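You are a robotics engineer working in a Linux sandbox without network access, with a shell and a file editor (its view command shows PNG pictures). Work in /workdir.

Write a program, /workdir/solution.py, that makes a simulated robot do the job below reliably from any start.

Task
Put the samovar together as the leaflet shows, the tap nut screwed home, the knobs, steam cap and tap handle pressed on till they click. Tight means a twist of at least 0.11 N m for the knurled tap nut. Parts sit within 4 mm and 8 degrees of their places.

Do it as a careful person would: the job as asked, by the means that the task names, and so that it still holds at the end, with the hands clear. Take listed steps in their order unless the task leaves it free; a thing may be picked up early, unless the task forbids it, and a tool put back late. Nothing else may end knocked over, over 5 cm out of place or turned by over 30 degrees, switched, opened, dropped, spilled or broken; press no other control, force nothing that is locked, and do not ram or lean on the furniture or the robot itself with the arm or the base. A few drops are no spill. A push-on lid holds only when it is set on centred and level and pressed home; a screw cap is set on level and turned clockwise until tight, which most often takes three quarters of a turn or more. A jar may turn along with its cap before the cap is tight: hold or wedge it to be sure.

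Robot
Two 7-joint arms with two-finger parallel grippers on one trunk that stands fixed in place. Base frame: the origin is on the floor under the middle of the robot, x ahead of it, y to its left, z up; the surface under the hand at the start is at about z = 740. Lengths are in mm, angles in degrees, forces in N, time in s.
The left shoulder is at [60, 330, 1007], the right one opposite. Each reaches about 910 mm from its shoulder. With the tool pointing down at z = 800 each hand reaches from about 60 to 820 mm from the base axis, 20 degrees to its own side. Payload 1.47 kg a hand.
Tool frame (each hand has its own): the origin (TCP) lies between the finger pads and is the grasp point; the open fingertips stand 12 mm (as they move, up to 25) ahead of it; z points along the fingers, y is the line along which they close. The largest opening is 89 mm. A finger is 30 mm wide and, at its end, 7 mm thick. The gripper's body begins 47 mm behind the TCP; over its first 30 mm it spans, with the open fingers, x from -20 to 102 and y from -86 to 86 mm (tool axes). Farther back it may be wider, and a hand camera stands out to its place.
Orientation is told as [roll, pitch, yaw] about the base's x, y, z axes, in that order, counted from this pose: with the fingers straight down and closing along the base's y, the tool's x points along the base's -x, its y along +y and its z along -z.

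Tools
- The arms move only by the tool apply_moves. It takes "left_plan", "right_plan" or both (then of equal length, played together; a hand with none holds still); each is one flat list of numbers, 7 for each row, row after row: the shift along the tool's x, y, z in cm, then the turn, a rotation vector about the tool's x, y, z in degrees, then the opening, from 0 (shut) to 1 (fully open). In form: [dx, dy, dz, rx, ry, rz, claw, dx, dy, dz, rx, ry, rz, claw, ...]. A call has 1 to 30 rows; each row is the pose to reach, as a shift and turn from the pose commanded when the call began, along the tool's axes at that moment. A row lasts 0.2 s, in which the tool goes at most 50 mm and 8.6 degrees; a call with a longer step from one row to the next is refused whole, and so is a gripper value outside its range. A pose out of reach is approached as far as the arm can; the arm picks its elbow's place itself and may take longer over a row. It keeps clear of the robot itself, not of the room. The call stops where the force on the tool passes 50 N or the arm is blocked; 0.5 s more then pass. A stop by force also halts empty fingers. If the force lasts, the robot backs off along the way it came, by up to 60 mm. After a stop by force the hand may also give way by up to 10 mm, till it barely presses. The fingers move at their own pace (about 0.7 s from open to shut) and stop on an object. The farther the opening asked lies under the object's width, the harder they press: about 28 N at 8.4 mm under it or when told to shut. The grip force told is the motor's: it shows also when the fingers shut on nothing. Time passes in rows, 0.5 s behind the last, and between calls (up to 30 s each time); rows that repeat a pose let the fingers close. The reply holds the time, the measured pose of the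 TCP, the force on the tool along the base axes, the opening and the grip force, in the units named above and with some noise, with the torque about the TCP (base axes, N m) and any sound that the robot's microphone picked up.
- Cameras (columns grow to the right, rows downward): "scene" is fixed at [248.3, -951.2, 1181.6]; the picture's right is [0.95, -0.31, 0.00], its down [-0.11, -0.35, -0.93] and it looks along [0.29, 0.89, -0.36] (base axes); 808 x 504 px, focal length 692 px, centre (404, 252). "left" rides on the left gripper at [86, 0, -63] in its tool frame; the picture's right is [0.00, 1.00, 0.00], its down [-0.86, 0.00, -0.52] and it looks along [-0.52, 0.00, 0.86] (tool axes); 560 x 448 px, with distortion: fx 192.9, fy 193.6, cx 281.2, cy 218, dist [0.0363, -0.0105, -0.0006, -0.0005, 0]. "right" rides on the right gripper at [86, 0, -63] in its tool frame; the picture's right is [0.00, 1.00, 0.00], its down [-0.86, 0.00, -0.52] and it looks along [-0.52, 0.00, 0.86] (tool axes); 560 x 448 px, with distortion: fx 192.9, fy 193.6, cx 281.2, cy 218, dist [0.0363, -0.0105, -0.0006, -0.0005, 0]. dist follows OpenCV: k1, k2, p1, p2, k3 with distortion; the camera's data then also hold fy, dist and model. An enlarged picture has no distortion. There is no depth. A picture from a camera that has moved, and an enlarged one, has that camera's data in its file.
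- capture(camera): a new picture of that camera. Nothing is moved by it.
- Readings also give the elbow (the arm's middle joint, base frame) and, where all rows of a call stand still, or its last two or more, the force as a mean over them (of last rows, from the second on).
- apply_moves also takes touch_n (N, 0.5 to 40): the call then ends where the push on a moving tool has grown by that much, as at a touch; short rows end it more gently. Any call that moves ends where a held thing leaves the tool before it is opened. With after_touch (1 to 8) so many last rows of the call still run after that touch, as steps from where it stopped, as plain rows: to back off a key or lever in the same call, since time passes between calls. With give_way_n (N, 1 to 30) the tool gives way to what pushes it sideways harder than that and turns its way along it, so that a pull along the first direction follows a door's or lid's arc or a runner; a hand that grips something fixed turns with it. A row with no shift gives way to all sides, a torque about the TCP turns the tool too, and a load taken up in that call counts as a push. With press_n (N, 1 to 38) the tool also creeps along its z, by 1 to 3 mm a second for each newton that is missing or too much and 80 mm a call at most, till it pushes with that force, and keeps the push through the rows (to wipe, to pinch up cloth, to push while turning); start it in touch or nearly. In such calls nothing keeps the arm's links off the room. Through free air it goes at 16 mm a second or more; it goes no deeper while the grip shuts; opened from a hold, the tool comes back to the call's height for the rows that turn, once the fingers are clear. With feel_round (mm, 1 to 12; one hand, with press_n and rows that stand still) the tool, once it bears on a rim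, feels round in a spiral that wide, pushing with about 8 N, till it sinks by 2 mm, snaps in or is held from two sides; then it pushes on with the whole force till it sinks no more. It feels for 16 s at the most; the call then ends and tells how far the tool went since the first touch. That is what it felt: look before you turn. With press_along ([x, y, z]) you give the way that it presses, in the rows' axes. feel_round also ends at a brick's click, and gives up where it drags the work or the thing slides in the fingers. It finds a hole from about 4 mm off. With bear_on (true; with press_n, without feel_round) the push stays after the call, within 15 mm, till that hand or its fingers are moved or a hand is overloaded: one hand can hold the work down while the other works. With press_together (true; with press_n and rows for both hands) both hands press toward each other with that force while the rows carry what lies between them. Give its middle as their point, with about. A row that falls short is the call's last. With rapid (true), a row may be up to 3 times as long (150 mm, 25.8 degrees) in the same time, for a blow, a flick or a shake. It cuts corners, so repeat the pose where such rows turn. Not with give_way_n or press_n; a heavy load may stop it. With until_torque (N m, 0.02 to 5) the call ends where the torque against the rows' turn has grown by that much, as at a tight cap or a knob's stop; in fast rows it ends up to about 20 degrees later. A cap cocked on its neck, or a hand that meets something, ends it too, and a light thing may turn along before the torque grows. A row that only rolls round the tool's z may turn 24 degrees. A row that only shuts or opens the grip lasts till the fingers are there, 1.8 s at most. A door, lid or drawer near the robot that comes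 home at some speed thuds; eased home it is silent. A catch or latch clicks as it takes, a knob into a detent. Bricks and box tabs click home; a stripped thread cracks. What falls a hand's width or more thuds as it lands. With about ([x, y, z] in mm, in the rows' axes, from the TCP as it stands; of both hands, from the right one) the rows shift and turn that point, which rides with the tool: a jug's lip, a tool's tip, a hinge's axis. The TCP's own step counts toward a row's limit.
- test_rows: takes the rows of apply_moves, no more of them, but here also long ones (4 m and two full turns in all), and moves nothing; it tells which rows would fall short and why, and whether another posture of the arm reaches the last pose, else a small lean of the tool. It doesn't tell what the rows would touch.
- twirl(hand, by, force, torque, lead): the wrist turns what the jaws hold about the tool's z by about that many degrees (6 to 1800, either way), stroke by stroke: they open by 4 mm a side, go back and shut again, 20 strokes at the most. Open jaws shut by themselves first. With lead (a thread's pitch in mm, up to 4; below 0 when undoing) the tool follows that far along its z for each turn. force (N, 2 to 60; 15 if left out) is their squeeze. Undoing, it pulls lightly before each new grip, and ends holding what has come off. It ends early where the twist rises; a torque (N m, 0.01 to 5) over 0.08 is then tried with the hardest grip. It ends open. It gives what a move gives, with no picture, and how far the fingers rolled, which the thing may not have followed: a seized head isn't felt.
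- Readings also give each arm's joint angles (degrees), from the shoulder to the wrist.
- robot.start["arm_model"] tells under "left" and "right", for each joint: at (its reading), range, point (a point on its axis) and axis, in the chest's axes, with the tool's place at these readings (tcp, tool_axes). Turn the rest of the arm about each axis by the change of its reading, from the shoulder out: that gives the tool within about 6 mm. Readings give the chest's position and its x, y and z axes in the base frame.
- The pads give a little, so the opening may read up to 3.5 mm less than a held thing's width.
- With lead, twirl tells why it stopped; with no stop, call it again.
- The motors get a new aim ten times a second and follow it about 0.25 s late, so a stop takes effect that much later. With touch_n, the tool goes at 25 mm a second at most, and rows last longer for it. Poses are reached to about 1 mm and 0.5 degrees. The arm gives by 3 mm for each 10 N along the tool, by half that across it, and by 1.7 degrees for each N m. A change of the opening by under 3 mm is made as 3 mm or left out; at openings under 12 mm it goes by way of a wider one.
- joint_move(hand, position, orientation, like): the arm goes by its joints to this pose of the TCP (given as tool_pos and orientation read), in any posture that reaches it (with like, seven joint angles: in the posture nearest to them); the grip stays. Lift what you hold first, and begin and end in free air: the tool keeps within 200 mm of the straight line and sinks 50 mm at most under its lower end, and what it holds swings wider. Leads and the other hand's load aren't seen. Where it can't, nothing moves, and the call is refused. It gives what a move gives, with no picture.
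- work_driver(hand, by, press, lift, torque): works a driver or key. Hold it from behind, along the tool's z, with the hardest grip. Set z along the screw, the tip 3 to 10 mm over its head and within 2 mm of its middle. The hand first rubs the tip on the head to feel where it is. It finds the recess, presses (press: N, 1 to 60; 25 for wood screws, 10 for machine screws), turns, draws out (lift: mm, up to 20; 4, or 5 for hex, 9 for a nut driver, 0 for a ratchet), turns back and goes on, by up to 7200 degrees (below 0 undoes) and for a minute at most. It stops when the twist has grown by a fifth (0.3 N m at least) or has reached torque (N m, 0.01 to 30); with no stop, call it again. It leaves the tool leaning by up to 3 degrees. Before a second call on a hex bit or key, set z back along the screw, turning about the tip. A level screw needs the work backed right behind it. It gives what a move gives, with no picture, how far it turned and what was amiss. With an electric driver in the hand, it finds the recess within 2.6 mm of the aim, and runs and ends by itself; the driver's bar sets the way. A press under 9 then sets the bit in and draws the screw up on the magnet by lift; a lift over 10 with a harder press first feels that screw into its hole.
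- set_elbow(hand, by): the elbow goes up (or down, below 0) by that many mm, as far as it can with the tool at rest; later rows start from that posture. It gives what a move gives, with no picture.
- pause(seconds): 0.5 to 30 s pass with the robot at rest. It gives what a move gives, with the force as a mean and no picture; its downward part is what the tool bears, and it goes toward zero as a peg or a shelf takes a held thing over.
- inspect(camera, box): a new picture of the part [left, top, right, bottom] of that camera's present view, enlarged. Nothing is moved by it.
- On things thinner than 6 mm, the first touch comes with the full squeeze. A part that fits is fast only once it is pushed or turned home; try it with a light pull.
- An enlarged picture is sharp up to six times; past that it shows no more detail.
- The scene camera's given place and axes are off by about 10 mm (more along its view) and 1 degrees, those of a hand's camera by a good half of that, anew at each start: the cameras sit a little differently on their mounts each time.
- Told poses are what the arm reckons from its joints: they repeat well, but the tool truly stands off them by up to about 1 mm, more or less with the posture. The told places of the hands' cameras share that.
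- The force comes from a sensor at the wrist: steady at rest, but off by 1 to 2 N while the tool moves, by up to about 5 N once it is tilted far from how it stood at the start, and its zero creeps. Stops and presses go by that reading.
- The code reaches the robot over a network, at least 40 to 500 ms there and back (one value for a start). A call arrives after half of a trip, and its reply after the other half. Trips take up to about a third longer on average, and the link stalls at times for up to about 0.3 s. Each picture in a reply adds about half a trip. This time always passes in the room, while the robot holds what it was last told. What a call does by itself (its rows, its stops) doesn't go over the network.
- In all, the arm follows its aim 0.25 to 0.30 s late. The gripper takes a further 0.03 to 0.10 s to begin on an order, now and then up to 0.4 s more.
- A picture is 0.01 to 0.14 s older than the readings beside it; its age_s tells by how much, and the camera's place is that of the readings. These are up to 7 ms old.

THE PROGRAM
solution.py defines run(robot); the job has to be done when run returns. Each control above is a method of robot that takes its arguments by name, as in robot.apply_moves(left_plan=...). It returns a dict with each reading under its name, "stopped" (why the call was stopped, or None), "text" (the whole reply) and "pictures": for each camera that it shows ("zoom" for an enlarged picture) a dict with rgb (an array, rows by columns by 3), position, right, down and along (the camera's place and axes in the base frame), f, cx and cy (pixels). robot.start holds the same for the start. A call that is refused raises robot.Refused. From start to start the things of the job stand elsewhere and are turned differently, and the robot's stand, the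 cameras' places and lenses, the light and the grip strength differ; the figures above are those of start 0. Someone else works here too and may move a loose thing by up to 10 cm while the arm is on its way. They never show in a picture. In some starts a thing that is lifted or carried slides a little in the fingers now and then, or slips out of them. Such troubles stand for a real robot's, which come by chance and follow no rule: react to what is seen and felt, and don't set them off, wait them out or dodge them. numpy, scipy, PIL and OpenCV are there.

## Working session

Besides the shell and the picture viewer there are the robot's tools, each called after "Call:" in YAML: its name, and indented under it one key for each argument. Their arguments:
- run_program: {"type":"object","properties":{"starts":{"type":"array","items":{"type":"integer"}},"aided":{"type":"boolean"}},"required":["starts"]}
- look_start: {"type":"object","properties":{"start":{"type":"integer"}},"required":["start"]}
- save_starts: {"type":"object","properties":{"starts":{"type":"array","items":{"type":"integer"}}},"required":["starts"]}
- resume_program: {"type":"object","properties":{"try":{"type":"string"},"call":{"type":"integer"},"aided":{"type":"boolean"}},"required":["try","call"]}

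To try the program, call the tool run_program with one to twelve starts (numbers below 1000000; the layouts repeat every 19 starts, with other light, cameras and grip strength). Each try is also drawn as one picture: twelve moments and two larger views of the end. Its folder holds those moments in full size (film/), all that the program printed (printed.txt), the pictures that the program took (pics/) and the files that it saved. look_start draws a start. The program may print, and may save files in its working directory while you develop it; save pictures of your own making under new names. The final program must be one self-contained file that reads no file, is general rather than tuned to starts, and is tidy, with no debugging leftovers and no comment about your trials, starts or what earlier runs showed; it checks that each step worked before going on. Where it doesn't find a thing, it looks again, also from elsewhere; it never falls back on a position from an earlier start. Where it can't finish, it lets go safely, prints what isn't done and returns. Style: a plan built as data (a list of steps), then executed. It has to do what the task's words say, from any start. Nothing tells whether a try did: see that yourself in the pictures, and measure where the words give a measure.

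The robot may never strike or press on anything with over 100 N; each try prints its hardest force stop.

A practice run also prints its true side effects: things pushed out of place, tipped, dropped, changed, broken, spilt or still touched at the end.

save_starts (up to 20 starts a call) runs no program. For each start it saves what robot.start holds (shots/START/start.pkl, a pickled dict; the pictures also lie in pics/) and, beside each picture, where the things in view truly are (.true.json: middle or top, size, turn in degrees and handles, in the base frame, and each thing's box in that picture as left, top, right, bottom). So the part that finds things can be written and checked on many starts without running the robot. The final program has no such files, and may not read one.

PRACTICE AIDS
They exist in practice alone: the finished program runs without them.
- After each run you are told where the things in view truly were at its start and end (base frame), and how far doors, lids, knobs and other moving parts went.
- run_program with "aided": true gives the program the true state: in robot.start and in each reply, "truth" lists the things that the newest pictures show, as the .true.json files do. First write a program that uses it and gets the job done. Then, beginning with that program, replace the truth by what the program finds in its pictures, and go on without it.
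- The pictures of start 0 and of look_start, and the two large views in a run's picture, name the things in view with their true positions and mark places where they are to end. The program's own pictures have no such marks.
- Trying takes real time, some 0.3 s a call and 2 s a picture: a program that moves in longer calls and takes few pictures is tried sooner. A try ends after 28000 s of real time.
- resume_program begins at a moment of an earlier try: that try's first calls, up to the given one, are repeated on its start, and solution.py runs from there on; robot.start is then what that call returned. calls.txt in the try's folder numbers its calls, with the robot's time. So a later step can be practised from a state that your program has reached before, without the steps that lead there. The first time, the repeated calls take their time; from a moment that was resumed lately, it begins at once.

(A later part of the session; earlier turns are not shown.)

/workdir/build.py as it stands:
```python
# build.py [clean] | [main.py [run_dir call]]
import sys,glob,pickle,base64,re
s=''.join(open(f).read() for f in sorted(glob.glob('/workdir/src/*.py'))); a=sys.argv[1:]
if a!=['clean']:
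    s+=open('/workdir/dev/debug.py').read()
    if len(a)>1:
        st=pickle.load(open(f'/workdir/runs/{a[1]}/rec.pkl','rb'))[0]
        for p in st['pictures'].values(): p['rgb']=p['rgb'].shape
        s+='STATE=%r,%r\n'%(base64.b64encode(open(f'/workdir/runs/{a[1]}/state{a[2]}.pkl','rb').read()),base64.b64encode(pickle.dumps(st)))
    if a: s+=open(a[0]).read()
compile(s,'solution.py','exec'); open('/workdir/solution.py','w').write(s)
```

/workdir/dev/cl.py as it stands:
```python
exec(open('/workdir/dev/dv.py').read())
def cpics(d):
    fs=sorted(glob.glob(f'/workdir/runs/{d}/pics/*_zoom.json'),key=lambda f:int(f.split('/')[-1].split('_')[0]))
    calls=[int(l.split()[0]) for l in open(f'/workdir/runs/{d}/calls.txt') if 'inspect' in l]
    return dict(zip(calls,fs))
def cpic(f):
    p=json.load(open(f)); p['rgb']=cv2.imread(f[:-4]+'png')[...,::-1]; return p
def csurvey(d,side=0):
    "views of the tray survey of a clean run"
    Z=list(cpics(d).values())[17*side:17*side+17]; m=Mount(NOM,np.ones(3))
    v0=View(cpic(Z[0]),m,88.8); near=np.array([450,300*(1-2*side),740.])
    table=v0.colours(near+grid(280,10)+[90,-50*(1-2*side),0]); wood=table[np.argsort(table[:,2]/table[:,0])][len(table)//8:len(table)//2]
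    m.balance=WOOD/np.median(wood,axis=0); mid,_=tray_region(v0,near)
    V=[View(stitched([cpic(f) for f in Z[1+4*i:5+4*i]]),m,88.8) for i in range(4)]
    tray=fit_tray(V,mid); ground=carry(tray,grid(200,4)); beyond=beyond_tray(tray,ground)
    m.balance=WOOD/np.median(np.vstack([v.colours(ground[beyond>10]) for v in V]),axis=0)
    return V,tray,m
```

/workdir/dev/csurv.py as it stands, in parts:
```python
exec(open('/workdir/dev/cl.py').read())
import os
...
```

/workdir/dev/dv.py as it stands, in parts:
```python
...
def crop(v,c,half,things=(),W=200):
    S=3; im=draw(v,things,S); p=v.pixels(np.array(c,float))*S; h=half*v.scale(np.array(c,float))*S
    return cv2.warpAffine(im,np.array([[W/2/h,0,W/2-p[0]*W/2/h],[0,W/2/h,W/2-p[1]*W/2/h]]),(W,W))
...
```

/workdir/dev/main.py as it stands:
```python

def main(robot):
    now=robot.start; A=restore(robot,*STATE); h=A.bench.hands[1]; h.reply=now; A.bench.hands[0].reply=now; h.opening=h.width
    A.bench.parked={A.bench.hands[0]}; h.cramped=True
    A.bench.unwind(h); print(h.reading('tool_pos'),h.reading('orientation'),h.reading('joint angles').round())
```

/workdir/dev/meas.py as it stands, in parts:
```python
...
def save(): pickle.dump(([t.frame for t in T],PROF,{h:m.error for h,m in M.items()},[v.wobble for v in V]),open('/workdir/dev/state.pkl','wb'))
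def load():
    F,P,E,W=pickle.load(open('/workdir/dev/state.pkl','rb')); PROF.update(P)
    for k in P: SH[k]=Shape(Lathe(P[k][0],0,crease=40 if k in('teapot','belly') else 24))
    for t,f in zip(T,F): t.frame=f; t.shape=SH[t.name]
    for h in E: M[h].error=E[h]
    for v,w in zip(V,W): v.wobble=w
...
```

```bash
cd /workdir; cp solution.py solution_v12.py.bak; cp -r src src_v13; python3 build.py clean; diff solution_v12.py.bak solution.py; awk 'length>120' solution.py | wc -l; python3 -c "import solution; print(len(solution.PLAN))"
```

```text
328c328,329
<     "knob": Shape(Lathe([(0, 11), (3, 11), (3, 0), (7, 0), (7, 5.5), (10, 11), (10, 18), (6, 22), (0, 22)], BLACK)),
---
>     "knob": Shape(Lathe([(0, 11), (3.4, 11), (3.4, 1), (4.1, 0), (7.5, 0), (7, 5), (10, 11), (10, 18), (6, 22),
>                          (0, 22)], BLACK, crease=30.0)),
0
16
```

Call:
run_program:
  starts: [254,255,256,257,258,259,260,261,262,263,264,265]
  aided: false

```text
start 254: the simulator could not run this start; take another

start 255: the simulator could not run this start; take another

start 256: the simulator could not run this start; take another

start 257: the simulator could not run this start; take another

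start 258: the simulator could not run this start; take another

start 259: the simulator could not run this start; take another

start 260: the simulator could not run this start; take another

start 261: the simulator could not run this start; take another

start 262: the simulator could not run this start; take another

start 263: the simulator could not run this start; take another

start 264: the simulator could not run this start; take another

start 265: the simulator could not run this start; take another
```

```bash
cd /workdir; df -h /workdir /tmp | cat; df -i /workdir | cat; du -sh runs; ls runs | tail -4; ls runs/038* 2>/dev/null | head; free -m; ps aux --sort=-%cpu | head -5 | cut -c1-160
```

```text
Filesystem      Size  Used Avail Use% Mounted on
/dev/vda        252G   14G   69G  17% /
/dev/vda        252G   14G   69G  17% /
Filesystem       Inodes  IUsed    IFree IUse% Mounted on
/dev/vda       16777216 118503 16658713    1% /
12G	runs
038_start262
038_start263
038_start264
038_start265
runs/038_start254:
pics
printed.txt
solution.py

runs/038_start255:
pics
printed.txt
solution.py

               total        used        free      shared  buff/cache   available
Mem:            3984         408        3500          13         366        3575
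Swap:              0           0           0
USER       PID %CPU %MEM    VSZ   RSS TTY      STAT START   TIME COMMAND
root      4012  0.5  0.0      0     0 ?        I    Jan01   4:38 [kdamond.0]
root         1  0.5  0.3  65584 13780 ?        S<Ll Jan01   4:49 /process_api --firecracker-init --addr 0.0.0.0:2024 --max-ws-buffer-size 32768 --block-local-co
root      8814  0.1  0.0      0     0 ?        I    06:17   0:00 [kworker/0:2-mm_percpu_wq]
```

```bash
cd /workdir; for d in runs/038_*; do echo "$d pics $(ls $d/pics | wc -l) last $(ls -t $d/pics | head -1) :: $(head -c 300 $d/printed.txt | tr '\n' '|')"; done; ls -l --time-style=full-iso runs/038_start254 runs/038_start265; ls -lt --time-style=full-iso runs/038_start254/pics | head -3
```

```text
runs/038_start254 pics 308 last 000_left.json :: Trouble: the grip is no longer where it was|Trouble: the basket slipped out of the fingers|
runs/038_start255 pics 276 last 000_left.json :: Trouble: the grip is no longer where it was|
runs/038_start256 pics 226 last 000_left.json :: 
runs/038_start257 pics 234 last 000_left.json :: 
runs/038_start258 pics 276 last 000_left.json :: Trouble: the knob slipped out of the fingers|
runs/038_start259 pics 268 last 000_left.json :: Trouble: the grip is no longer where it was|
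runs/038_start260 pics 214 last 000_left.json :: 
runs/038_start261 pics 336 last 000_left.json :: Trouble: the tap nut slipped out of the fingers|Trouble: the grip slipped out of the fingers|
runs/038_start262 pics 230 last 000_left.json :: 
runs/038_start263 pics 224 last 000_left.json :: 
runs/038_start264 pics 216 last 000_left.json :: 
runs/038_start265 pics 236 last 000_left.json :: 
runs/038_start254:
total 132
drwxr-xr-x 2 agent agent  12288 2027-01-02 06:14:17.419321478 +0000 pics
-rw-r--r-- 1 agent agent     91 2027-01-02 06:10:03.425930441 +0000 printed.txt
-rw-r--r-- 1 agent agent 117146 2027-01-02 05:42:33.430326685 +0000 solution.py

runs/038_start265:
total 128
drwxr-xr-x 2 agent agent  12288 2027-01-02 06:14:16.292353015 +0000 pics
-rw-r--r-- 1 agent agent      0 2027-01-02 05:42:33.363365379 +0000 printed.txt
-rw-r--r-- 1 agent agent 117146 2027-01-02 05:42:32.983988711 +0000 solution.py
total 48976
-rw-r--r-- 1 agent agent    273 1970-01-01 00:00:00.000000000 +0000 000_left.json
-rw-r--r-- 1 agent agent 351065 1970-01-01 00:00:00.000000000 +0000 000_left.png
```

Call:
run_program:
  starts: [274,275,276,277,278,279,280,281,282,283]
  aided: false

```text
start 274: the program ran to its end; ended at 1567 s after 732 calls; force stops 0; side effects: none; picture: runs/039_start274/film.png
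truly, at the start (base frame, mm): samovar body middle [523.0, -5.0, 815.0], turned 93.0 degrees; copper drip bowl middle [592.0, -280.0, 757.0], turned -90.0 degrees; tap cone middle [542.0, -454.0, 767.0], turned 75.0 degrees; wooden handle grip middle [465.0, -230.0, 754.0], turned -90.0 degrees; wooden handle grip middle [464.0, -314.0, 753.0], turned 36.0 degrees; copper fire tube middle [612.0, 195.0, 814.0], turned -123.0 degrees; charcoal basket middle [655.0, -235.0, 782.0], turned -90.0 degrees; samovar lid middle [497.0, 335.0, 759.0], turned -93.0 degrees; samovar crown middle [468.0, 184.0, 765.0], turned -55.0 degrees; china teapot middle [643.0, 316.0, 779.0], turned -93.0 degrees; tea strainer middle [451.0, -403.0, 766.0], turned -74.0 degrees; china teapot lid middle [655.0, -410.0, 759.0], turned -90.0 degrees; knurled tap nut middle [580.0, -341.0, 750.0], turned -3.0 degrees; tap handle middle [583.0, -446.0, 751.0], turned -89.0 degrees; black lid knob middle [399.0, -317.0, 751.0], turned -79.0 degrees; black lid knob middle [535.0, -322.0, 755.0], turned -133.0 degrees
truly, at the end (base frame, mm): samovar body middle [508.0, -25.0, 815.0], turned 83.0 degrees; copper drip bowl middle [596.0, -35.0, 759.0], turned 162.0 degrees; tap cone middle [572.0, -32.0, 829.0], turned 105.0 degrees; wooden handle grip middle [444.0, -122.0, 870.0], turned -96.0 degrees; wooden handle grip middle [467.0, 85.0, 870.0], turned 83.0 degrees; copper fire tube middle [455.0, -17.0, 862.0], turned -157.0 degrees; charcoal basket middle [455.0, -18.0, 908.0], turned -63.0 degrees; samovar lid middle [454.0, -18.0, 899.0], turned 83.0 degrees; samovar crown middle [454.0, -18.0, 941.0], turned -62.0 degrees; china teapot middle [455.0, -17.0, 987.0], turned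 83.0 degrees; tea strainer middle [454.0, -18.0, 1008.0], turned -20.0 degrees; china teapot lid middle [454.0, -18.0, 1039.0], turned -50.0 degrees; knurled tap nut middle [572.0, -32.0, 826.0], turned 11.0 degrees; tap handle middle [572.0, -32.0, 863.0], turned -98.0 degrees; black lid knob middle [448.0, -70.0, 908.0], turned -8.0 degrees; black lid knob middle [461.0, 33.0, 908.0], turned -93.0 degrees
Trouble: the drip bowl does not go into its place
Trouble: the grip slipped out of the fingers
Trouble: the basket slipped out of the fingers
Trouble: the basket does not go into its place
The samovar is put together.

start 275: the program ran to its end; ended at 1056 s after 488 calls; force stops 0; side effects: none; picture: runs/039_start275/film.png
truly, at the start (base frame, mm): samovar body middle [447.0, 79.0, 815.0], turned -168.0 degrees; copper drip bowl middle [492.0, -180.0, 757.0], turned -90.0 degrees; tap cone middle [441.0, -223.0, 767.0], turned -172.0 degrees; wooden handle grip middle [365.0, -130.0, 754.0], turned -90.0 degrees; wooden handle grip middle [482.0, -325.0, 753.0], turned 160.0 degrees; copper fire tube middle [349.0, 285.0, 814.0], turned 150.0 degrees; charcoal basket middle [585.0, -136.0, 782.0], turned 152.0 degrees; samovar lid middle [398.0, 440.0, 759.0], turned -90.0 degrees; samovar crown middle [457.0, 298.0, 765.0], turned 75.0 degrees; china teapot middle [568.0, 477.0, 779.0], turned 155.0 degrees; tea strainer middle [574.0, -231.0, 766.0], turned -33.0 degrees; china teapot lid middle [580.0, -332.0, 759.0], turned -139.0 degrees; knurled tap nut middle [486.0, -260.0, 750.0], turned -128.0 degrees; tap handle middle [366.0, -350.0, 751.0], turned -94.0 degrees; black lid knob middle [430.0, -130.0, 755.0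], turned -90.0 degrees; black lid knob middle [412.0, -285.0, 755.0], turned 44.0 degrees
truly, at the end (base frame, mm): samovar body middle [446.0, 79.0, 815.0], turned -167.0 degrees; copper drip bowl middle [427.0, 166.0, 759.0], turned -61.0 degrees; tap cone middle [431.0, 142.0, 829.0], turned -148.0 degrees; wooden handle grip middle [559.0, 53.0, 870.0], turned 13.0 degrees; wooden handle grip middle [356.0, 4.0, 870.0], turned -167.0 degrees; copper fire tube middle [458.0, 27.0, 862.0], turned 121.0 degrees; charcoal basket middle [457.0, 27.0, 908.0], turned -180.0 degrees; samovar lid middle [458.0, 27.0, 899.0], turned -168.0 degrees; samovar crown middle [459.0, 27.0, 941.0], turned 43.0 degrees; china teapot middle [458.0, 28.0, 987.0], turned -167.0 degrees; tea strainer middle [459.0, 28.0, 1008.0], turned -6.0 degrees; china teapot lid middle [459.0, 28.0, 1039.0], turned -98.0 degrees; knurled tap nut middle [432.0, 142.0, 826.0], turned -87.0 degrees; tap handle middle [431.0, 142.0, 863.0], turned 13.0 degrees; black lid knob middle [509.0, 37.0, 908.0], turned -27.0 degrees; black lid knob middle [408.0, 16.0, 908.0], turned 89.0 degrees
The samovar is put together.

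start 276: the program ran to its end; ended at 1050 s after 515 calls; force stops 0; side effects: none; picture: runs/039_start276/film.png
truly, at the start (base frame, mm): samovar body middle [572.0, 53.0, 815.0], turned -90.0 degrees; copper drip bowl middle [492.0, -230.0, 757.0], turned -90.0 degrees; tap cone middle [397.0, -287.0, 767.0], turned 3.0 degrees; wooden handle grip middle [350.0, -211.0, 753.0], turned 150.0 degrees; wooden handle grip middle [355.0, -341.0, 753.0], turned -64.0 degrees; copper fire tube middle [510.0, 249.0, 814.0], turned -19.0 degrees; charcoal basket middle [555.0, -185.0, 782.0], turned -90.0 degrees; samovar lid middle [416.0, 427.0, 759.0], turned 85.0 degrees; samovar crown middle [350.0, 280.0, 765.0], turned -74.0 degrees; china teapot middle [550.0, 388.0, 779.0], turned -94.0 degrees; tea strainer middle [555.0, -270.0, 766.0], turned -90.0 degrees; china teapot lid middle [555.0, -360.0, 759.0], turned -90.0 degrees; knurled tap nut middle [345.0, -395.0, 750.0], turned -65.0 degrees; tap handle middle [428.0, -319.0, 751.0], turned -73.0 degrees; black lid knob middle [430.0, -180.0, 755.0], turned -90.0 degrees; black lid knob middle [474.0, -326.0, 755.0], turned -148.0 degrees
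truly, at the end (base frame, mm): samovar body middle [572.0, 53.0, 815.0], turned -90.0 degrees; copper drip bowl middle [483.0, 53.0, 759.0], turned 74.0 degrees; tap cone middle [507.0, 53.0, 829.0], turned 35.0 degrees; wooden handle grip middle [627.0, 157.0, 870.0], turned 90.0 degrees; wooden handle grip middle [627.0, -51.0, 870.0], turned -90.0 degrees; copper fire tube middle [626.0, 54.0, 862.0], turned -30.0 degrees; charcoal basket middle [627.0, 54.0, 908.0], turned -64.0 degrees; samovar lid middle [627.0, 53.0, 899.0], turned -89.0 degrees; samovar crown middle [626.0, 55.0, 941.0], turned -90.0 degrees; china teapot middle [626.0, 54.0, 987.0], turned -90.0 degrees; tea strainer middle [626.0, 54.0, 1008.0], turned -72.0 degrees; china teapot lid middle [627.0, 54.0, 1039.0], turned -46.0 degrees; knurled tap nut middle [507.0, 53.0, 826.0], turned -17.0 degrees; tap handle middle [507.0, 53.0, 863.0], turned 91.0 degrees; black lid knob middle [626.0, 105.0, 908.0], turned -64.0 degrees; black lid knob middle [627.0, 1.0, 908.0], turned -116.0 degrees
The samovar is put together.

start 277: the program ran to its end; ended at 1175 s after 507 calls; force stops 0; side effects: none; picture: runs/039_start277/film.png
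truly, at the start (base frame, mm): samovar body middle [610.0, -19.0, 815.0], turned 174.0 degrees; copper drip bowl middle [592.0, -280.0, 757.0], turned -90.0 degrees; tap cone middle [471.0, -454.0, 767.0], turned 119.0 degrees; wooden handle grip middle [465.0, -230.0, 754.0], turned -90.0 degrees; wooden handle grip middle [465.0, -285.0, 754.0], turned -90.0 degrees; copper fire tube middle [610.0, 196.0, 814.0], turned -59.0 degrees; charcoal basket middle [657.0, -257.0, 782.0], turned 72.0 degrees; samovar lid middle [498.0, 340.0, 759.0], turned -90.0 degrees; samovar crown middle [449.0, 183.0, 765.0], turned 3.0 degrees; china teapot middle [665.0, 340.0, 779.0], turned -32.0 degrees; tea strainer middle [655.0, -320.0, 766.0], turned -90.0 degrees; china teapot lid middle [655.0, -410.0, 759.0], turned -90.0 degrees; knurled tap nut middle [461.0, -324.0, 750.0], turned 47.0 degrees; tap handle middle [536.0, -337.0, 751.0], turned 139.0 degrees; black lid knob middle [387.0, -328.0, 751.0], turned 141.0 degrees; black lid knob middle [579.0, -356.0, 755.0], turned 12.0 degrees
truly, at the end (base frame, mm): samovar body middle [610.0, -19.0, 815.0], turned 174.0 degrees; copper drip bowl middle [619.0, 71.0, 759.0], turned -38.0 degrees; tap cone middle [616.0, 45.0, 829.0], turned 176.0 degrees; wooden handle grip middle [708.0, -81.0, 870.0], turned -6.0 degrees; wooden handle grip middle [501.0, -59.0, 870.0], turned -6.0 degrees; copper fire tube middle [604.0, -71.0, 862.0], turned -90.0 degrees; charcoal basket middle [604.0, -72.0, 908.0], turned 85.0 degrees; samovar lid middle [604.0, -72.0, 899.0], turned 174.0 degrees; samovar crown middle [604.0, -72.0, 941.0], turned -19.0 degrees; china teapot middle [603.0, -72.0, 987.0], turned 174.0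 degrees; tea strainer middle [606.0, -72.0, 1008.0], turned -66.0 degrees; china teapot lid middle [606.0, -72.0, 1039.0], turned -50.0 degrees; knurled tap nut middle [616.0, 46.0, 826.0], turned 71.0 degrees; tap handle middle [616.0, 45.0, 863.0], turned 174.0 degrees; black lid knob middle [552.0, -67.0, 908.0], turned 153.0 degrees; black lid knob middle [656.0, -78.0, 908.0], turned 39.0 degrees
The samovar is put together.

start 278: the program ran to its end; ended at 911 s after 478 calls; force stops 0; side effects: none; picture: runs/039_start278/film.png
truly, at the start (base frame, mm): samovar body middle [529.0, -14.0, 815.0], turned -82.0 degrees; copper drip bowl middle [542.0, -280.0, 757.0], turned -90.0 degrees; tap cone middle [449.0, -357.0, 767.0], turned 52.0 degrees; wooden handle grip middle [389.0, -226.0, 753.0], turned -3.0 degrees; wooden handle grip middle [449.0, -275.0, 754.0], turned 100.0 degrees; copper fire tube middle [562.0, 202.0, 814.0], turned 113.0 degrees; charcoal basket middle [605.0, -235.0, 782.0], turned -90.0 degrees; samovar lid middle [467.0, 336.0, 759.0], turned -88.0 degrees; samovar crown middle [473.0, 201.0, 765.0], turned -88.0 degrees; china teapot middle [627.0, 362.0, 779.0], turned 4.0 degrees; tea strainer middle [605.0, -320.0, 766.0], turned -90.0 degrees; china teapot lid middle [611.0, -428.0, 759.0], turned -2.0 degrees; knurled tap nut middle [392.0, -431.0, 750.0], turned 103.0 degrees; tap handle middle [449.0, -400.0, 751.0], turned -2.0 degrees; black lid knob middle [336.0, -314.0, 751.0], turned -167.0 degrees; black lid knob middle [538.0, -409.0, 755.0], turned -60.0 degrees
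truly, at the end (base frame, mm): samovar body middle [529.0, -15.0, 815.0], turned -82.0 degrees; copper drip bowl middle [441.0, -28.0, 759.0], turned 82.0 degrees; tap cone middle [465.0, -24.0, 829.0], turned 89.0 degrees; wooden handle grip middle [569.0, 96.0, 870.0], turned -81.0 degrees; wooden handle grip middle [599.0, -109.0, 870.0], turned 98.0 degrees; copper fire tube middle [583.0, -7.0, 862.0], turned 99.0 degrees; charcoal basket middle [584.0, -7.0, 908.0], turned -63.0 degrees; samovar lid middle [583.0, -6.0, 899.0], turned -81.0 degrees; samovar crown middle [584.0, -7.0, 941.0], turned -107.0 degrees; china teapot middle [583.0, -8.0, 987.0], turned -82.0 degrees; tea strainer middle [583.0, -9.0, 1008.0], turned -53.0 degrees; china teapot lid middle [582.0, -8.0, 1039.0], turned 16.0 degrees; knurled tap nut middle [466.0, -24.0, 826.0], turned 173.0 degrees; tap handle middle [465.0, -24.0, 863.0], turned 97.0 degrees; black lid knob middle [575.0, 45.0, 908.0], turned -82.0 degrees; black lid knob middle [592.0, -57.0, 908.0], turned -30.0 degrees
The samovar is put together.

start 279: the program ran to its end; ended at 1363 s after 600 calls; force stops 2, the hardest at 50 N; side effects: none; picture: runs/039_start279/film.png
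truly, at the start (base frame, mm): samovar body middle [462.0, 75.0, 815.0], turned 82.0 degrees; copper drip bowl middle [488.0, -175.0, 757.0], turned -90.0 degrees; tap cone middle [482.0, -283.0, 767.0], turned 9.0 degrees; wooden handle grip middle [321.0, -273.0, 753.0], turned -6.0 degrees; wooden handle grip middle [393.0, -282.0, 753.0], turned 5.0 degrees; copper fire tube middle [565.0, 308.0, 814.0], turned -175.0 degrees; charcoal basket middle [569.0, -141.0, 782.0], turned 146.0 degrees; samovar lid middle [399.0, 417.0, 759.0], turned -87.0 degrees; samovar crown middle [365.0, 282.0, 765.0], turned 168.0 degrees; china teapot middle [576.0, 396.0, 779.0], turned 3.0 degrees; tea strainer middle [551.0, -215.0, 766.0], turned -90.0 degrees; china teapot lid middle [552.0, -305.0, 759.0], turned -90.0 degrees; knurled tap nut middle [348.0, -342.0, 750.0], turned -123.0 degrees; tap handle middle [343.0, -200.0, 751.0], turned 40.0 degrees; black lid knob middle [320.0, -123.0, 755.0], turned 72.0 degrees; black lid knob middle [466.0, -319.0, 755.0], turned 15.0 degrees
truly, at the end (base frame, mm): samovar body middle [462.0, 74.0, 815.0], turned 82.0 degrees; copper drip bowl middle [551.0, 62.0, 759.0], turned -68.0 degrees; tap cone middle [525.0, 66.0, 829.0], turned 40.0 degrees; wooden handle grip middle [426.0, 185.0, 870.0], turned 82.0 degrees; wooden handle grip middle [394.0, -22.0, 870.0], turned 82.0 degrees; copper fire tube middle [409.0, 82.0, 862.0], turned 146.0 degrees; charcoal basket middle [409.0, 83.0, 908.0], turned 168.0 degrees; samovar lid middle [409.0, 81.0, 899.0], turned 82.0 degrees; samovar crown middle [409.0, 81.0, 941.0], turned 147.0 degrees; china teapot middle [409.0, 83.0, 987.0], turned 81.0 degrees; tea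 strainer middle [409.0, 81.0, 1008.0], turned -52.0 degrees; china teapot lid middle [409.0, 81.0, 1039.0], turned -38.0 degrees; knurled tap nut middle [526.0, 65.0, 826.0], turned -42.0 degrees; tap handle middle [525.0, 66.0, 863.0], turned 82.0 degrees; black lid knob middle [402.0, 30.0, 908.0], turned 100.0 degrees; black lid knob middle [416.0, 133.0, 908.0], turned 26.0 degrees
Trouble: the fingers missed the tap handle, or took more than that
The samovar is put together.

start 280: the program ran to its end; ended at 1404 s after 652 calls; force stops 0; side effects: none; picture: runs/039_start280/film.png
truly, at the start (base frame, mm): samovar body middle [665.0, 65.0, 815.0], turned -91.0 degrees; copper drip bowl middle [642.0, -230.0, 757.0], turned -90.0 degrees; tap cone middle [574.0, -235.0, 767.0], turned 107.0 degrees; wooden handle grip middle [439.0, -358.0, 749.0], turned 10.0 degrees; wooden handle grip middle [515.0, -235.0, 754.0], turned -90.0 degrees; copper fire tube middle [694.0, 258.0, 814.0], turned -95.0 degrees; charcoal basket middle [738.0, -183.0, 782.0], turned 163.0 degrees; samovar lid middle [555.0, 428.0, 759.0], turned 174.0 degrees; samovar crown middle [584.0, 263.0, 765.0], turned -84.0 degrees; china teapot middle [692.0, 431.0, 779.0], turned 82.0 degrees; tea strainer middle [705.0, -270.0, 766.0], turned -90.0 degrees; china teapot lid middle [691.0, -389.0, 759.0], turned 22.0 degrees; knurled tap nut middle [570.0, -280.0, 750.0], turned 170.0 degrees; tap handle middle [651.0, -322.0, 751.0], turned -101.0 degrees; black lid knob middle [484.0, -322.0, 755.0], turned 94.0 degrees; black lid knob middle [616.0, -331.0, 755.0], turned -165.0 degrees
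truly, at the end (base frame, mm): samovar body middle [665.0, 65.0, 815.0], turned -91.0 degrees; copper drip bowl middle [575.0, 66.0, 759.0], turned -73.0 degrees; tap cone middle [601.0, 66.0, 829.0], turned 120.0 degrees; wooden handle grip middle [719.0, -40.0, 870.0], turned 89.0 degrees; wooden handle grip middle [721.0, 169.0, 870.0], turned -91.0 degrees; copper fire tube middle [719.0, 64.0, 862.0], turned -119.0 degrees; charcoal basket middle [720.0, 64.0, 908.0], turned -163.0 degrees; samovar lid middle [720.0, 64.0, 899.0], turned -91.0 degrees; samovar crown middle [719.0, 64.0, 941.0], turned -103.0 degrees; china teapot middle [720.0, 63.0, 987.0], turned -91.0 degrees; tea strainer middle [721.0, 64.0, 1008.0], turned -75.0 degrees; china teapot lid middle [721.0, 64.0, 1039.0], turned 64.0 degrees; knurled tap nut middle [601.0, 66.0, 826.0], turned -169.0 degrees; tap handle middle [601.0, 66.0, 863.0], turned -89.0 degrees; black lid knob middle [719.0, 12.0, 908.0], turned 156.0 degrees; black lid knob middle [720.0, 116.0, 908.0], turned -168.0 degrees
The samovar is put together.

start 281: the program ran to its end; ended at 1256 s after 558 calls; force stops 0; side effects: none; picture: runs/039_start281/film.png
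truly, at the start (base frame, mm): samovar body middle [410.0, -2.0, 815.0], turned -89.0 degrees; copper drip bowl middle [442.0, -230.0, 757.0], turned -90.0 degrees; tap cone middle [432.0, -399.0, 767.0], turned 97.0 degrees; wooden handle grip middle [241.0, -193.0, 749.0], turned -30.0 degrees; wooden handle grip middle [315.0, -235.0, 754.0], turned -90.0 degrees; copper fire tube middle [537.0, 252.0, 814.0], turned 64.0 degrees; charcoal basket middle [505.0, -185.0, 782.0], turned -90.0 degrees; samovar lid middle [359.0, 426.0, 759.0], turned 55.0 degrees; samovar crown middle [329.0, 252.0, 765.0], turned 68.0 degrees; china teapot middle [507.0, 388.0, 779.0], turned -93.0 degrees; tea strainer middle [505.0, -270.0, 766.0], turned -90.0 degrees; china teapot lid middle [505.0, -360.0, 759.0], turned -90.0 degrees; knurled tap nut middle [310.0, -349.0, 750.0], turned -5.0 degrees; tap handle middle [445.0, -325.0, 751.0], turned 156.0 degrees; black lid knob middle [374.0, -198.0, 755.0], turned -64.0 degrees; black lid knob middle [306.0, -275.0, 755.0], turned 162.0 degrees
truly, at the end (base frame, mm): samovar body middle [409.0, -1.0, 815.0], turned -90.0 degrees; copper drip bowl middle [320.0, 0.0, 759.0], turned 77.0 degrees; tap cone middle [345.0, -1.0, 829.0], turned 158.0 degrees; wooden handle grip middle [463.0, 104.0, 870.0], turned 90.0 degrees; wooden handle grip middle [465.0, -105.0, 870.0], turned -90.0 degrees; copper fire tube middle [463.0, 0.0, 862.0], turned 40.0 degrees; charcoal basket middle [462.0, 0.0, 908.0], turned -77.0 degrees; samovar lid middle [463.0, -1.0, 899.0], turned -89.0 degrees; samovar crown middle [464.0, -1.0, 941.0], turned 37.0 degrees; china teapot middle [464.0, -1.0, 987.0], turned -91.0 degrees;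 tea strainer middle [465.0, -1.0, 1008.0], turned -55.0 degrees; china teapot lid middle [466.0, -2.0, 1039.0], turned -54.0 degrees; knurled tap nut middle [345.0, -1.0, 826.0], turned 13.0 degrees; tap handle middle [345.0, -1.0, 863.0], turned -91.0 degrees; black lid knob middle [462.0, 51.0, 908.0], turned -44.0 degrees; black lid knob middle [463.0, -53.0, 908.0], turned 162.0 degrees
Trouble: the lid slipped out of the fingers
The samovar is put together.

start 282: the program ran to its end; ended at 1115 s after 474 calls; force stops 0; side effects: none; picture: runs/039_start282/film.png
truly, at the start (base frame, mm): samovar body middle [457.0, 80.0, 815.0], turned 96.0 degrees; copper drip bowl middle [473.0, -172.0, 757.0], turned 132.0 degrees; tap cone middle [407.0, -208.0, 767.0], turned 80.0 degrees; wooden handle grip middle [342.0, -104.0, 753.0], turned 115.0 degrees; wooden handle grip middle [337.0, -222.0, 753.0], turned -102.0 degrees; copper fire tube middle [491.0, 300.0, 814.0], turned -20.0 degrees; charcoal basket middle [585.0, -116.0, 782.0], turned -61.0 degrees; samovar lid middle [400.0, 443.0, 759.0], turned -89.0 degrees; samovar crown middle [403.0, 308.0, 765.0], turned -89.0 degrees; china teapot middle [547.0, 437.0, 779.0], turned -89.0 degrees; tea strainer middle [555.0, -220.0, 766.0], turned -90.0 degrees; china teapot lid middle [561.0, -298.0, 759.0], turned 96.0 degrees; knurled tap nut middle [492.0, -253.0, 750.0], turned -144.0 degrees; tap handle middle [445.0, -335.0, 751.0], turned -106.0 degrees; black lid knob middle [289.0, -308.0, 751.0], turned -148.0 degrees; black lid knob middle [350.0, -306.0, 755.0], turned -30.0 degrees
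truly, at the end (base frame, mm): samovar body middle [457.0, 81.0, 815.0], turned 97.0 degrees; copper drip bowl middle [546.0, 91.0, 759.0], turned 163.0 degrees; tap cone middle [521.0, 89.0, 829.0], turned 109.0 degrees; wooden handle grip middle [416.0, -29.0, 870.0], turned 97.0 degrees; wooden handle grip middle [393.0, 178.0, 870.0], turned -83.0 degrees; copper fire tube middle [405.0, 76.0, 862.0], turned -54.0 degrees; charcoal basket middle [405.0, 76.0, 908.0], turned -31.0 degrees; samovar lid middle [405.0, 75.0, 899.0], turned 96.0 degrees; samovar crown middle [405.0, 75.0, 941.0], turned -119.0 degrees; china teapot middle [406.0, 75.0, 987.0], turned 97.0 degrees; tea strainer middle [407.0, 76.0, 1008.0], turned -51.0 degrees; china teapot lid middle [406.0, 77.0, 1039.0], turned 145.0 degrees; knurled tap nut middle [522.0, 88.0, 826.0], turned -105.0 degrees; tap handle middle [521.0, 89.0, 863.0], turned -82.0 degrees; black lid knob middle [399.0, 127.0, 908.0], turned -74.0 degrees; copper steam cap middle [455.0, 81.0, 904.0], turned 75.0 degrees
The samovar is put together.

start 283: the program ran to its end; ended at 917 s after 455 calls; force stops 0; side effects: none; picture: runs/039_start283/film.png
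truly, at the start (base frame, mm): samovar body middle [513.0, 29.0, 815.0], turned -3.0 degrees; copper drip bowl middle [492.0, -230.0, 757.0], turned -90.0 degrees; tap cone middle [345.0, -319.0, 767.0], turned 12.0 degrees; wooden handle grip middle [365.0, -180.0, 754.0], turned -90.0 degrees; wooden handle grip middle [408.0, -235.0, 753.0], turned 105.0 degrees; copper fire tube middle [509.0, 277.0, 814.0], turned -86.0 degrees; charcoal basket middle [568.0, -205.0, 782.0], turned 114.0 degrees; samovar lid middle [396.0, 409.0, 759.0], turned -84.0 degrees; samovar crown middle [362.0, 259.0, 765.0], turned -163.0 degrees; china teapot middle [544.0, 395.0, 779.0], turned -85.0 degrees; tea strainer middle [555.0, -270.0, 766.0], turned -90.0 degrees; china teapot lid middle [555.0, -360.0, 759.0], turned -90.0 degrees; knurled tap nut middle [387.0, -369.0, 750.0], turned 85.0 degrees; tap handle middle [457.0, -381.0, 751.0], turned 43.0 degrees; black lid knob middle [327.0, -357.0, 755.0], turned -146.0 degrees; black lid knob middle [465.0, -314.0, 755.0], turned -83.0 degrees
truly, at the end (base frame, mm): samovar body middle [512.0, 28.0, 815.0], turned -4.0 degrees; copper drip bowl middle [506.0, -62.0, 759.0], turned -139.0 degrees; tap cone middle [508.0, -37.0, 829.0], turned 39.0 degrees; wooden handle grip middle [412.0, 89.0, 870.0], turned -4.0 degrees; wooden handle grip middle [620.0, 76.0, 870.0], turned 177.0 degrees; copper fire tube middle [515.0, 81.0, 862.0], turned -103.0 degrees; charcoal basket middle [516.0, 81.0, 908.0], turned 147.0 degrees; samovar lid middle [516.0, 81.0, 899.0], turned -4.0 degrees; samovar crown middle [516.0, 82.0, 941.0], turned 178.0 degrees; china teapot middle [517.0, 82.0, 987.0], turned -4.0 degrees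; tea strainer middle [516.0, 81.0, 1008.0], turned -49.0 degrees; china teapot lid middle [515.0, 81.0, 1039.0], turned -47.0 degrees; knurled tap nut middle [508.0, -36.0, 826.0], turned 99.0 degrees; tap handle middle [508.0, -37.0, 863.0], turned -2.0 degrees; black lid knob middle [568.0, 78.0, 908.0], turned 6.0 degrees; black lid knob middle [464.0, 85.0, 908.0], turned -33.0 degrees
The samovar is put together.
```

```bash
cd /workdir; export OMP_NUM_THREADS=1; cmp solution.py runs/039_start283/solution.py && echo "solution.py is the one that was run"; cat > t.py <<'E'
import numpy as np
# body(x,y,yaw); bowl, cone, grip, grip, tube, basket, lid, crown, teapot, strainer, potlid, nut, handle, knobs...; yaws: grip, grip, lid, teapot, handle
D={274:((508,-25,83),[(596,-35),(572,-32),(444,-122),(467,85),(455,-17),(455,-18),(454,-18),(454,-18),(455,-17),(454,-18),(454,-18),(572,-32),(572,-32),(448,-70),(461,33)],(-96,83,83,83,-98)),
275:((446,79,-167),[(427,166),(431,142),(559,53),(356,4),(458,27),(457,27),(458,27),(459,27),(458,28),(459,28),(459,28),(432,142),(431,142),(509,37),(408,16)],(13,-167,-168,-167,13)),
276:((572,53,-90),[(483,53),(507,53),(627,157),(627,-51),(626,54),(627,54),(627,53),(626,55),(626,54),(626,54),(627,54),(507,53),(507,53),(626,105),(627,1)],(90,-90,-89,-90,91)),
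277:((610,-19,174),[(619,71),(616,45),(708,-81),(501,-59),(604,-71),(604,-72),(604,-72),(604,-72),(603,-72),(606,-72),(606,-72),(616,46),(616,45),(552,-67),(656,-78)],(-6,-6,174,174,174)),
278:((529,-15,-82),[(441,-28),(465,-24),(569,96),(599,-109),(583,-7),(584,-7),(583,-6),(584,-7),(583,-8),(583,-9),(582,-8),(466,-24),(465,-24),(575,45),(592,-57)],(-81,98,-81,-82,97)),
279:((462,74,82),[(551,62),(525,66),(426,185),(394,-22),(409,82),(409,83),(409,81),(409,81),(409,83),(409,81),(409,81),(526,65),(525,66),(402,30),(416,133)],(82,82,82,81,82)),
280:((665,65,-91),[(575,66),(601,66),(719,-40),(721,169),(719,64),(720,64),(720,64),(719,64),(720,63),(721,64),(721,64),(601,66),(601,66),(719,12),(720,116)],(89,-91,-91,-91,-89)),
281:((409,-1,-90),[(320,0),(345,-1),(463,104),(465,-105),(463,0),(462,0),(463,-1),(464,-1),(464,-1),(465,-1),(466,-2),(345,-1),(345,-1),(462,51),(463,-53)],(90,-90,-89,-91,-91)),
282:((457,81,97),[(546,91),(521,89),(416,-29),(393,178),(405,76),(405,76),(405,75),(405,75),(406,75),(407,76),(406,77),(522,88),(521,89),(399,127)],(97,-83,96,97,-82)),
283:((512,28,-4),[(506,-62),(508,-37),(412,89),(620,76),(515,81),(516,81),(516,81),(516,82),(517,82),(516,81),(515,81),(508,-36),(508,-37),(568,78),(464,85)],(-4,177,-4,-4,-2))}
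N='bowl cone grip grip tube basket lid crown teapot strainer potlid nut handle knob knob'.split()
at={'bowl':(0,-143),'cone':(0,-118.3),'nut':(0,-118.3),'handle':(0,-118.3),'grip':(104.5,0),'knob':(52,0)}
for s,((x,y,a),P,Y) in D.items():
    c,n=np.cos(np.radians(a)),np.sin(np.radians(a)); L=(np.array(P)-[x,y])@np.array([[c,-n],[n,c]])-[0,53.7]
    e=[np.hypot(abs(p[0])-at.get(k,(0,0))[0],p[1]-at.get(k,(0,0))[1]) for k,p in zip(N,L)]
    dy=[abs((v-a+m/2)%m-m/2) for v,m in zip(Y,(180,180,360,360,180))]
    print(s,'worst offset %.1f mm (%s), worst turn %d deg'%(max(e),N[int(np.argmax(e))],max(dy)))
E
python3 t.py; cat > t2.py <<'E'
exec(open('/workdir/dev/cl.py').read())
from PIL import Image
rows=[]
for s in range(274,284):
    d=f'039_start{s}'; F=list(cpics(d).values())
    # the look down on the lid after the knobs, and the last look at the whole
    L=[f for f in F if json.load(open(f))['f']>420]
    im=[cv2.resize(cv2.imread(f[:-4]+'png'),(190,152),interpolation=cv2.INTER_AREA) for f in L[-22:-12]]
    r=np.hstack(im); r=(255*(r/255.)**.75).astype('u1'); cv2.putText(r,str(s),(2,16),0,.6,(0,255,255),2); rows.append(r)
cv2.imwrite('v/a.jpg',np.vstack(rows))
W=Image.new('RGB',(1920,1200))
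for i,s in enumerate(range(274,284)): W.paste(Image.open(sorted(glob.glob(f'runs/039_start{s}/film/*'))[-1]).convert('RGB').resize((480,300)),(480*(i%4),300*(i//4)))
W.crop((0,0,1920,900)).save('v/b.jpg',quality=90)
E
python3 t2.py
```

```text
solution.py is the one that was run
274 worst offset 2.0 mm (grip), worst turn 1 deg
275 worst offset 3.0 mm (grip), worst turn 1 deg
276 worst offset 2.0 mm (crown), worst turn 1 deg
277 worst offset 2.5 mm (grip), worst turn 0 deg
278 worst offset 3.3 mm (knob), worst turn 1 deg
279 worst offset 2.6 mm (grip), worst turn 1 deg
280 worst offset 2.3 mm (strainer), worst turn 2 deg
281 worst offset 3.4 mm (potlid), worst turn 1 deg
282 worst offset 3.6 mm (strainer), worst turn 1 deg
283 worst offset 1.7 mm (grip), worst turn 2 deg
```

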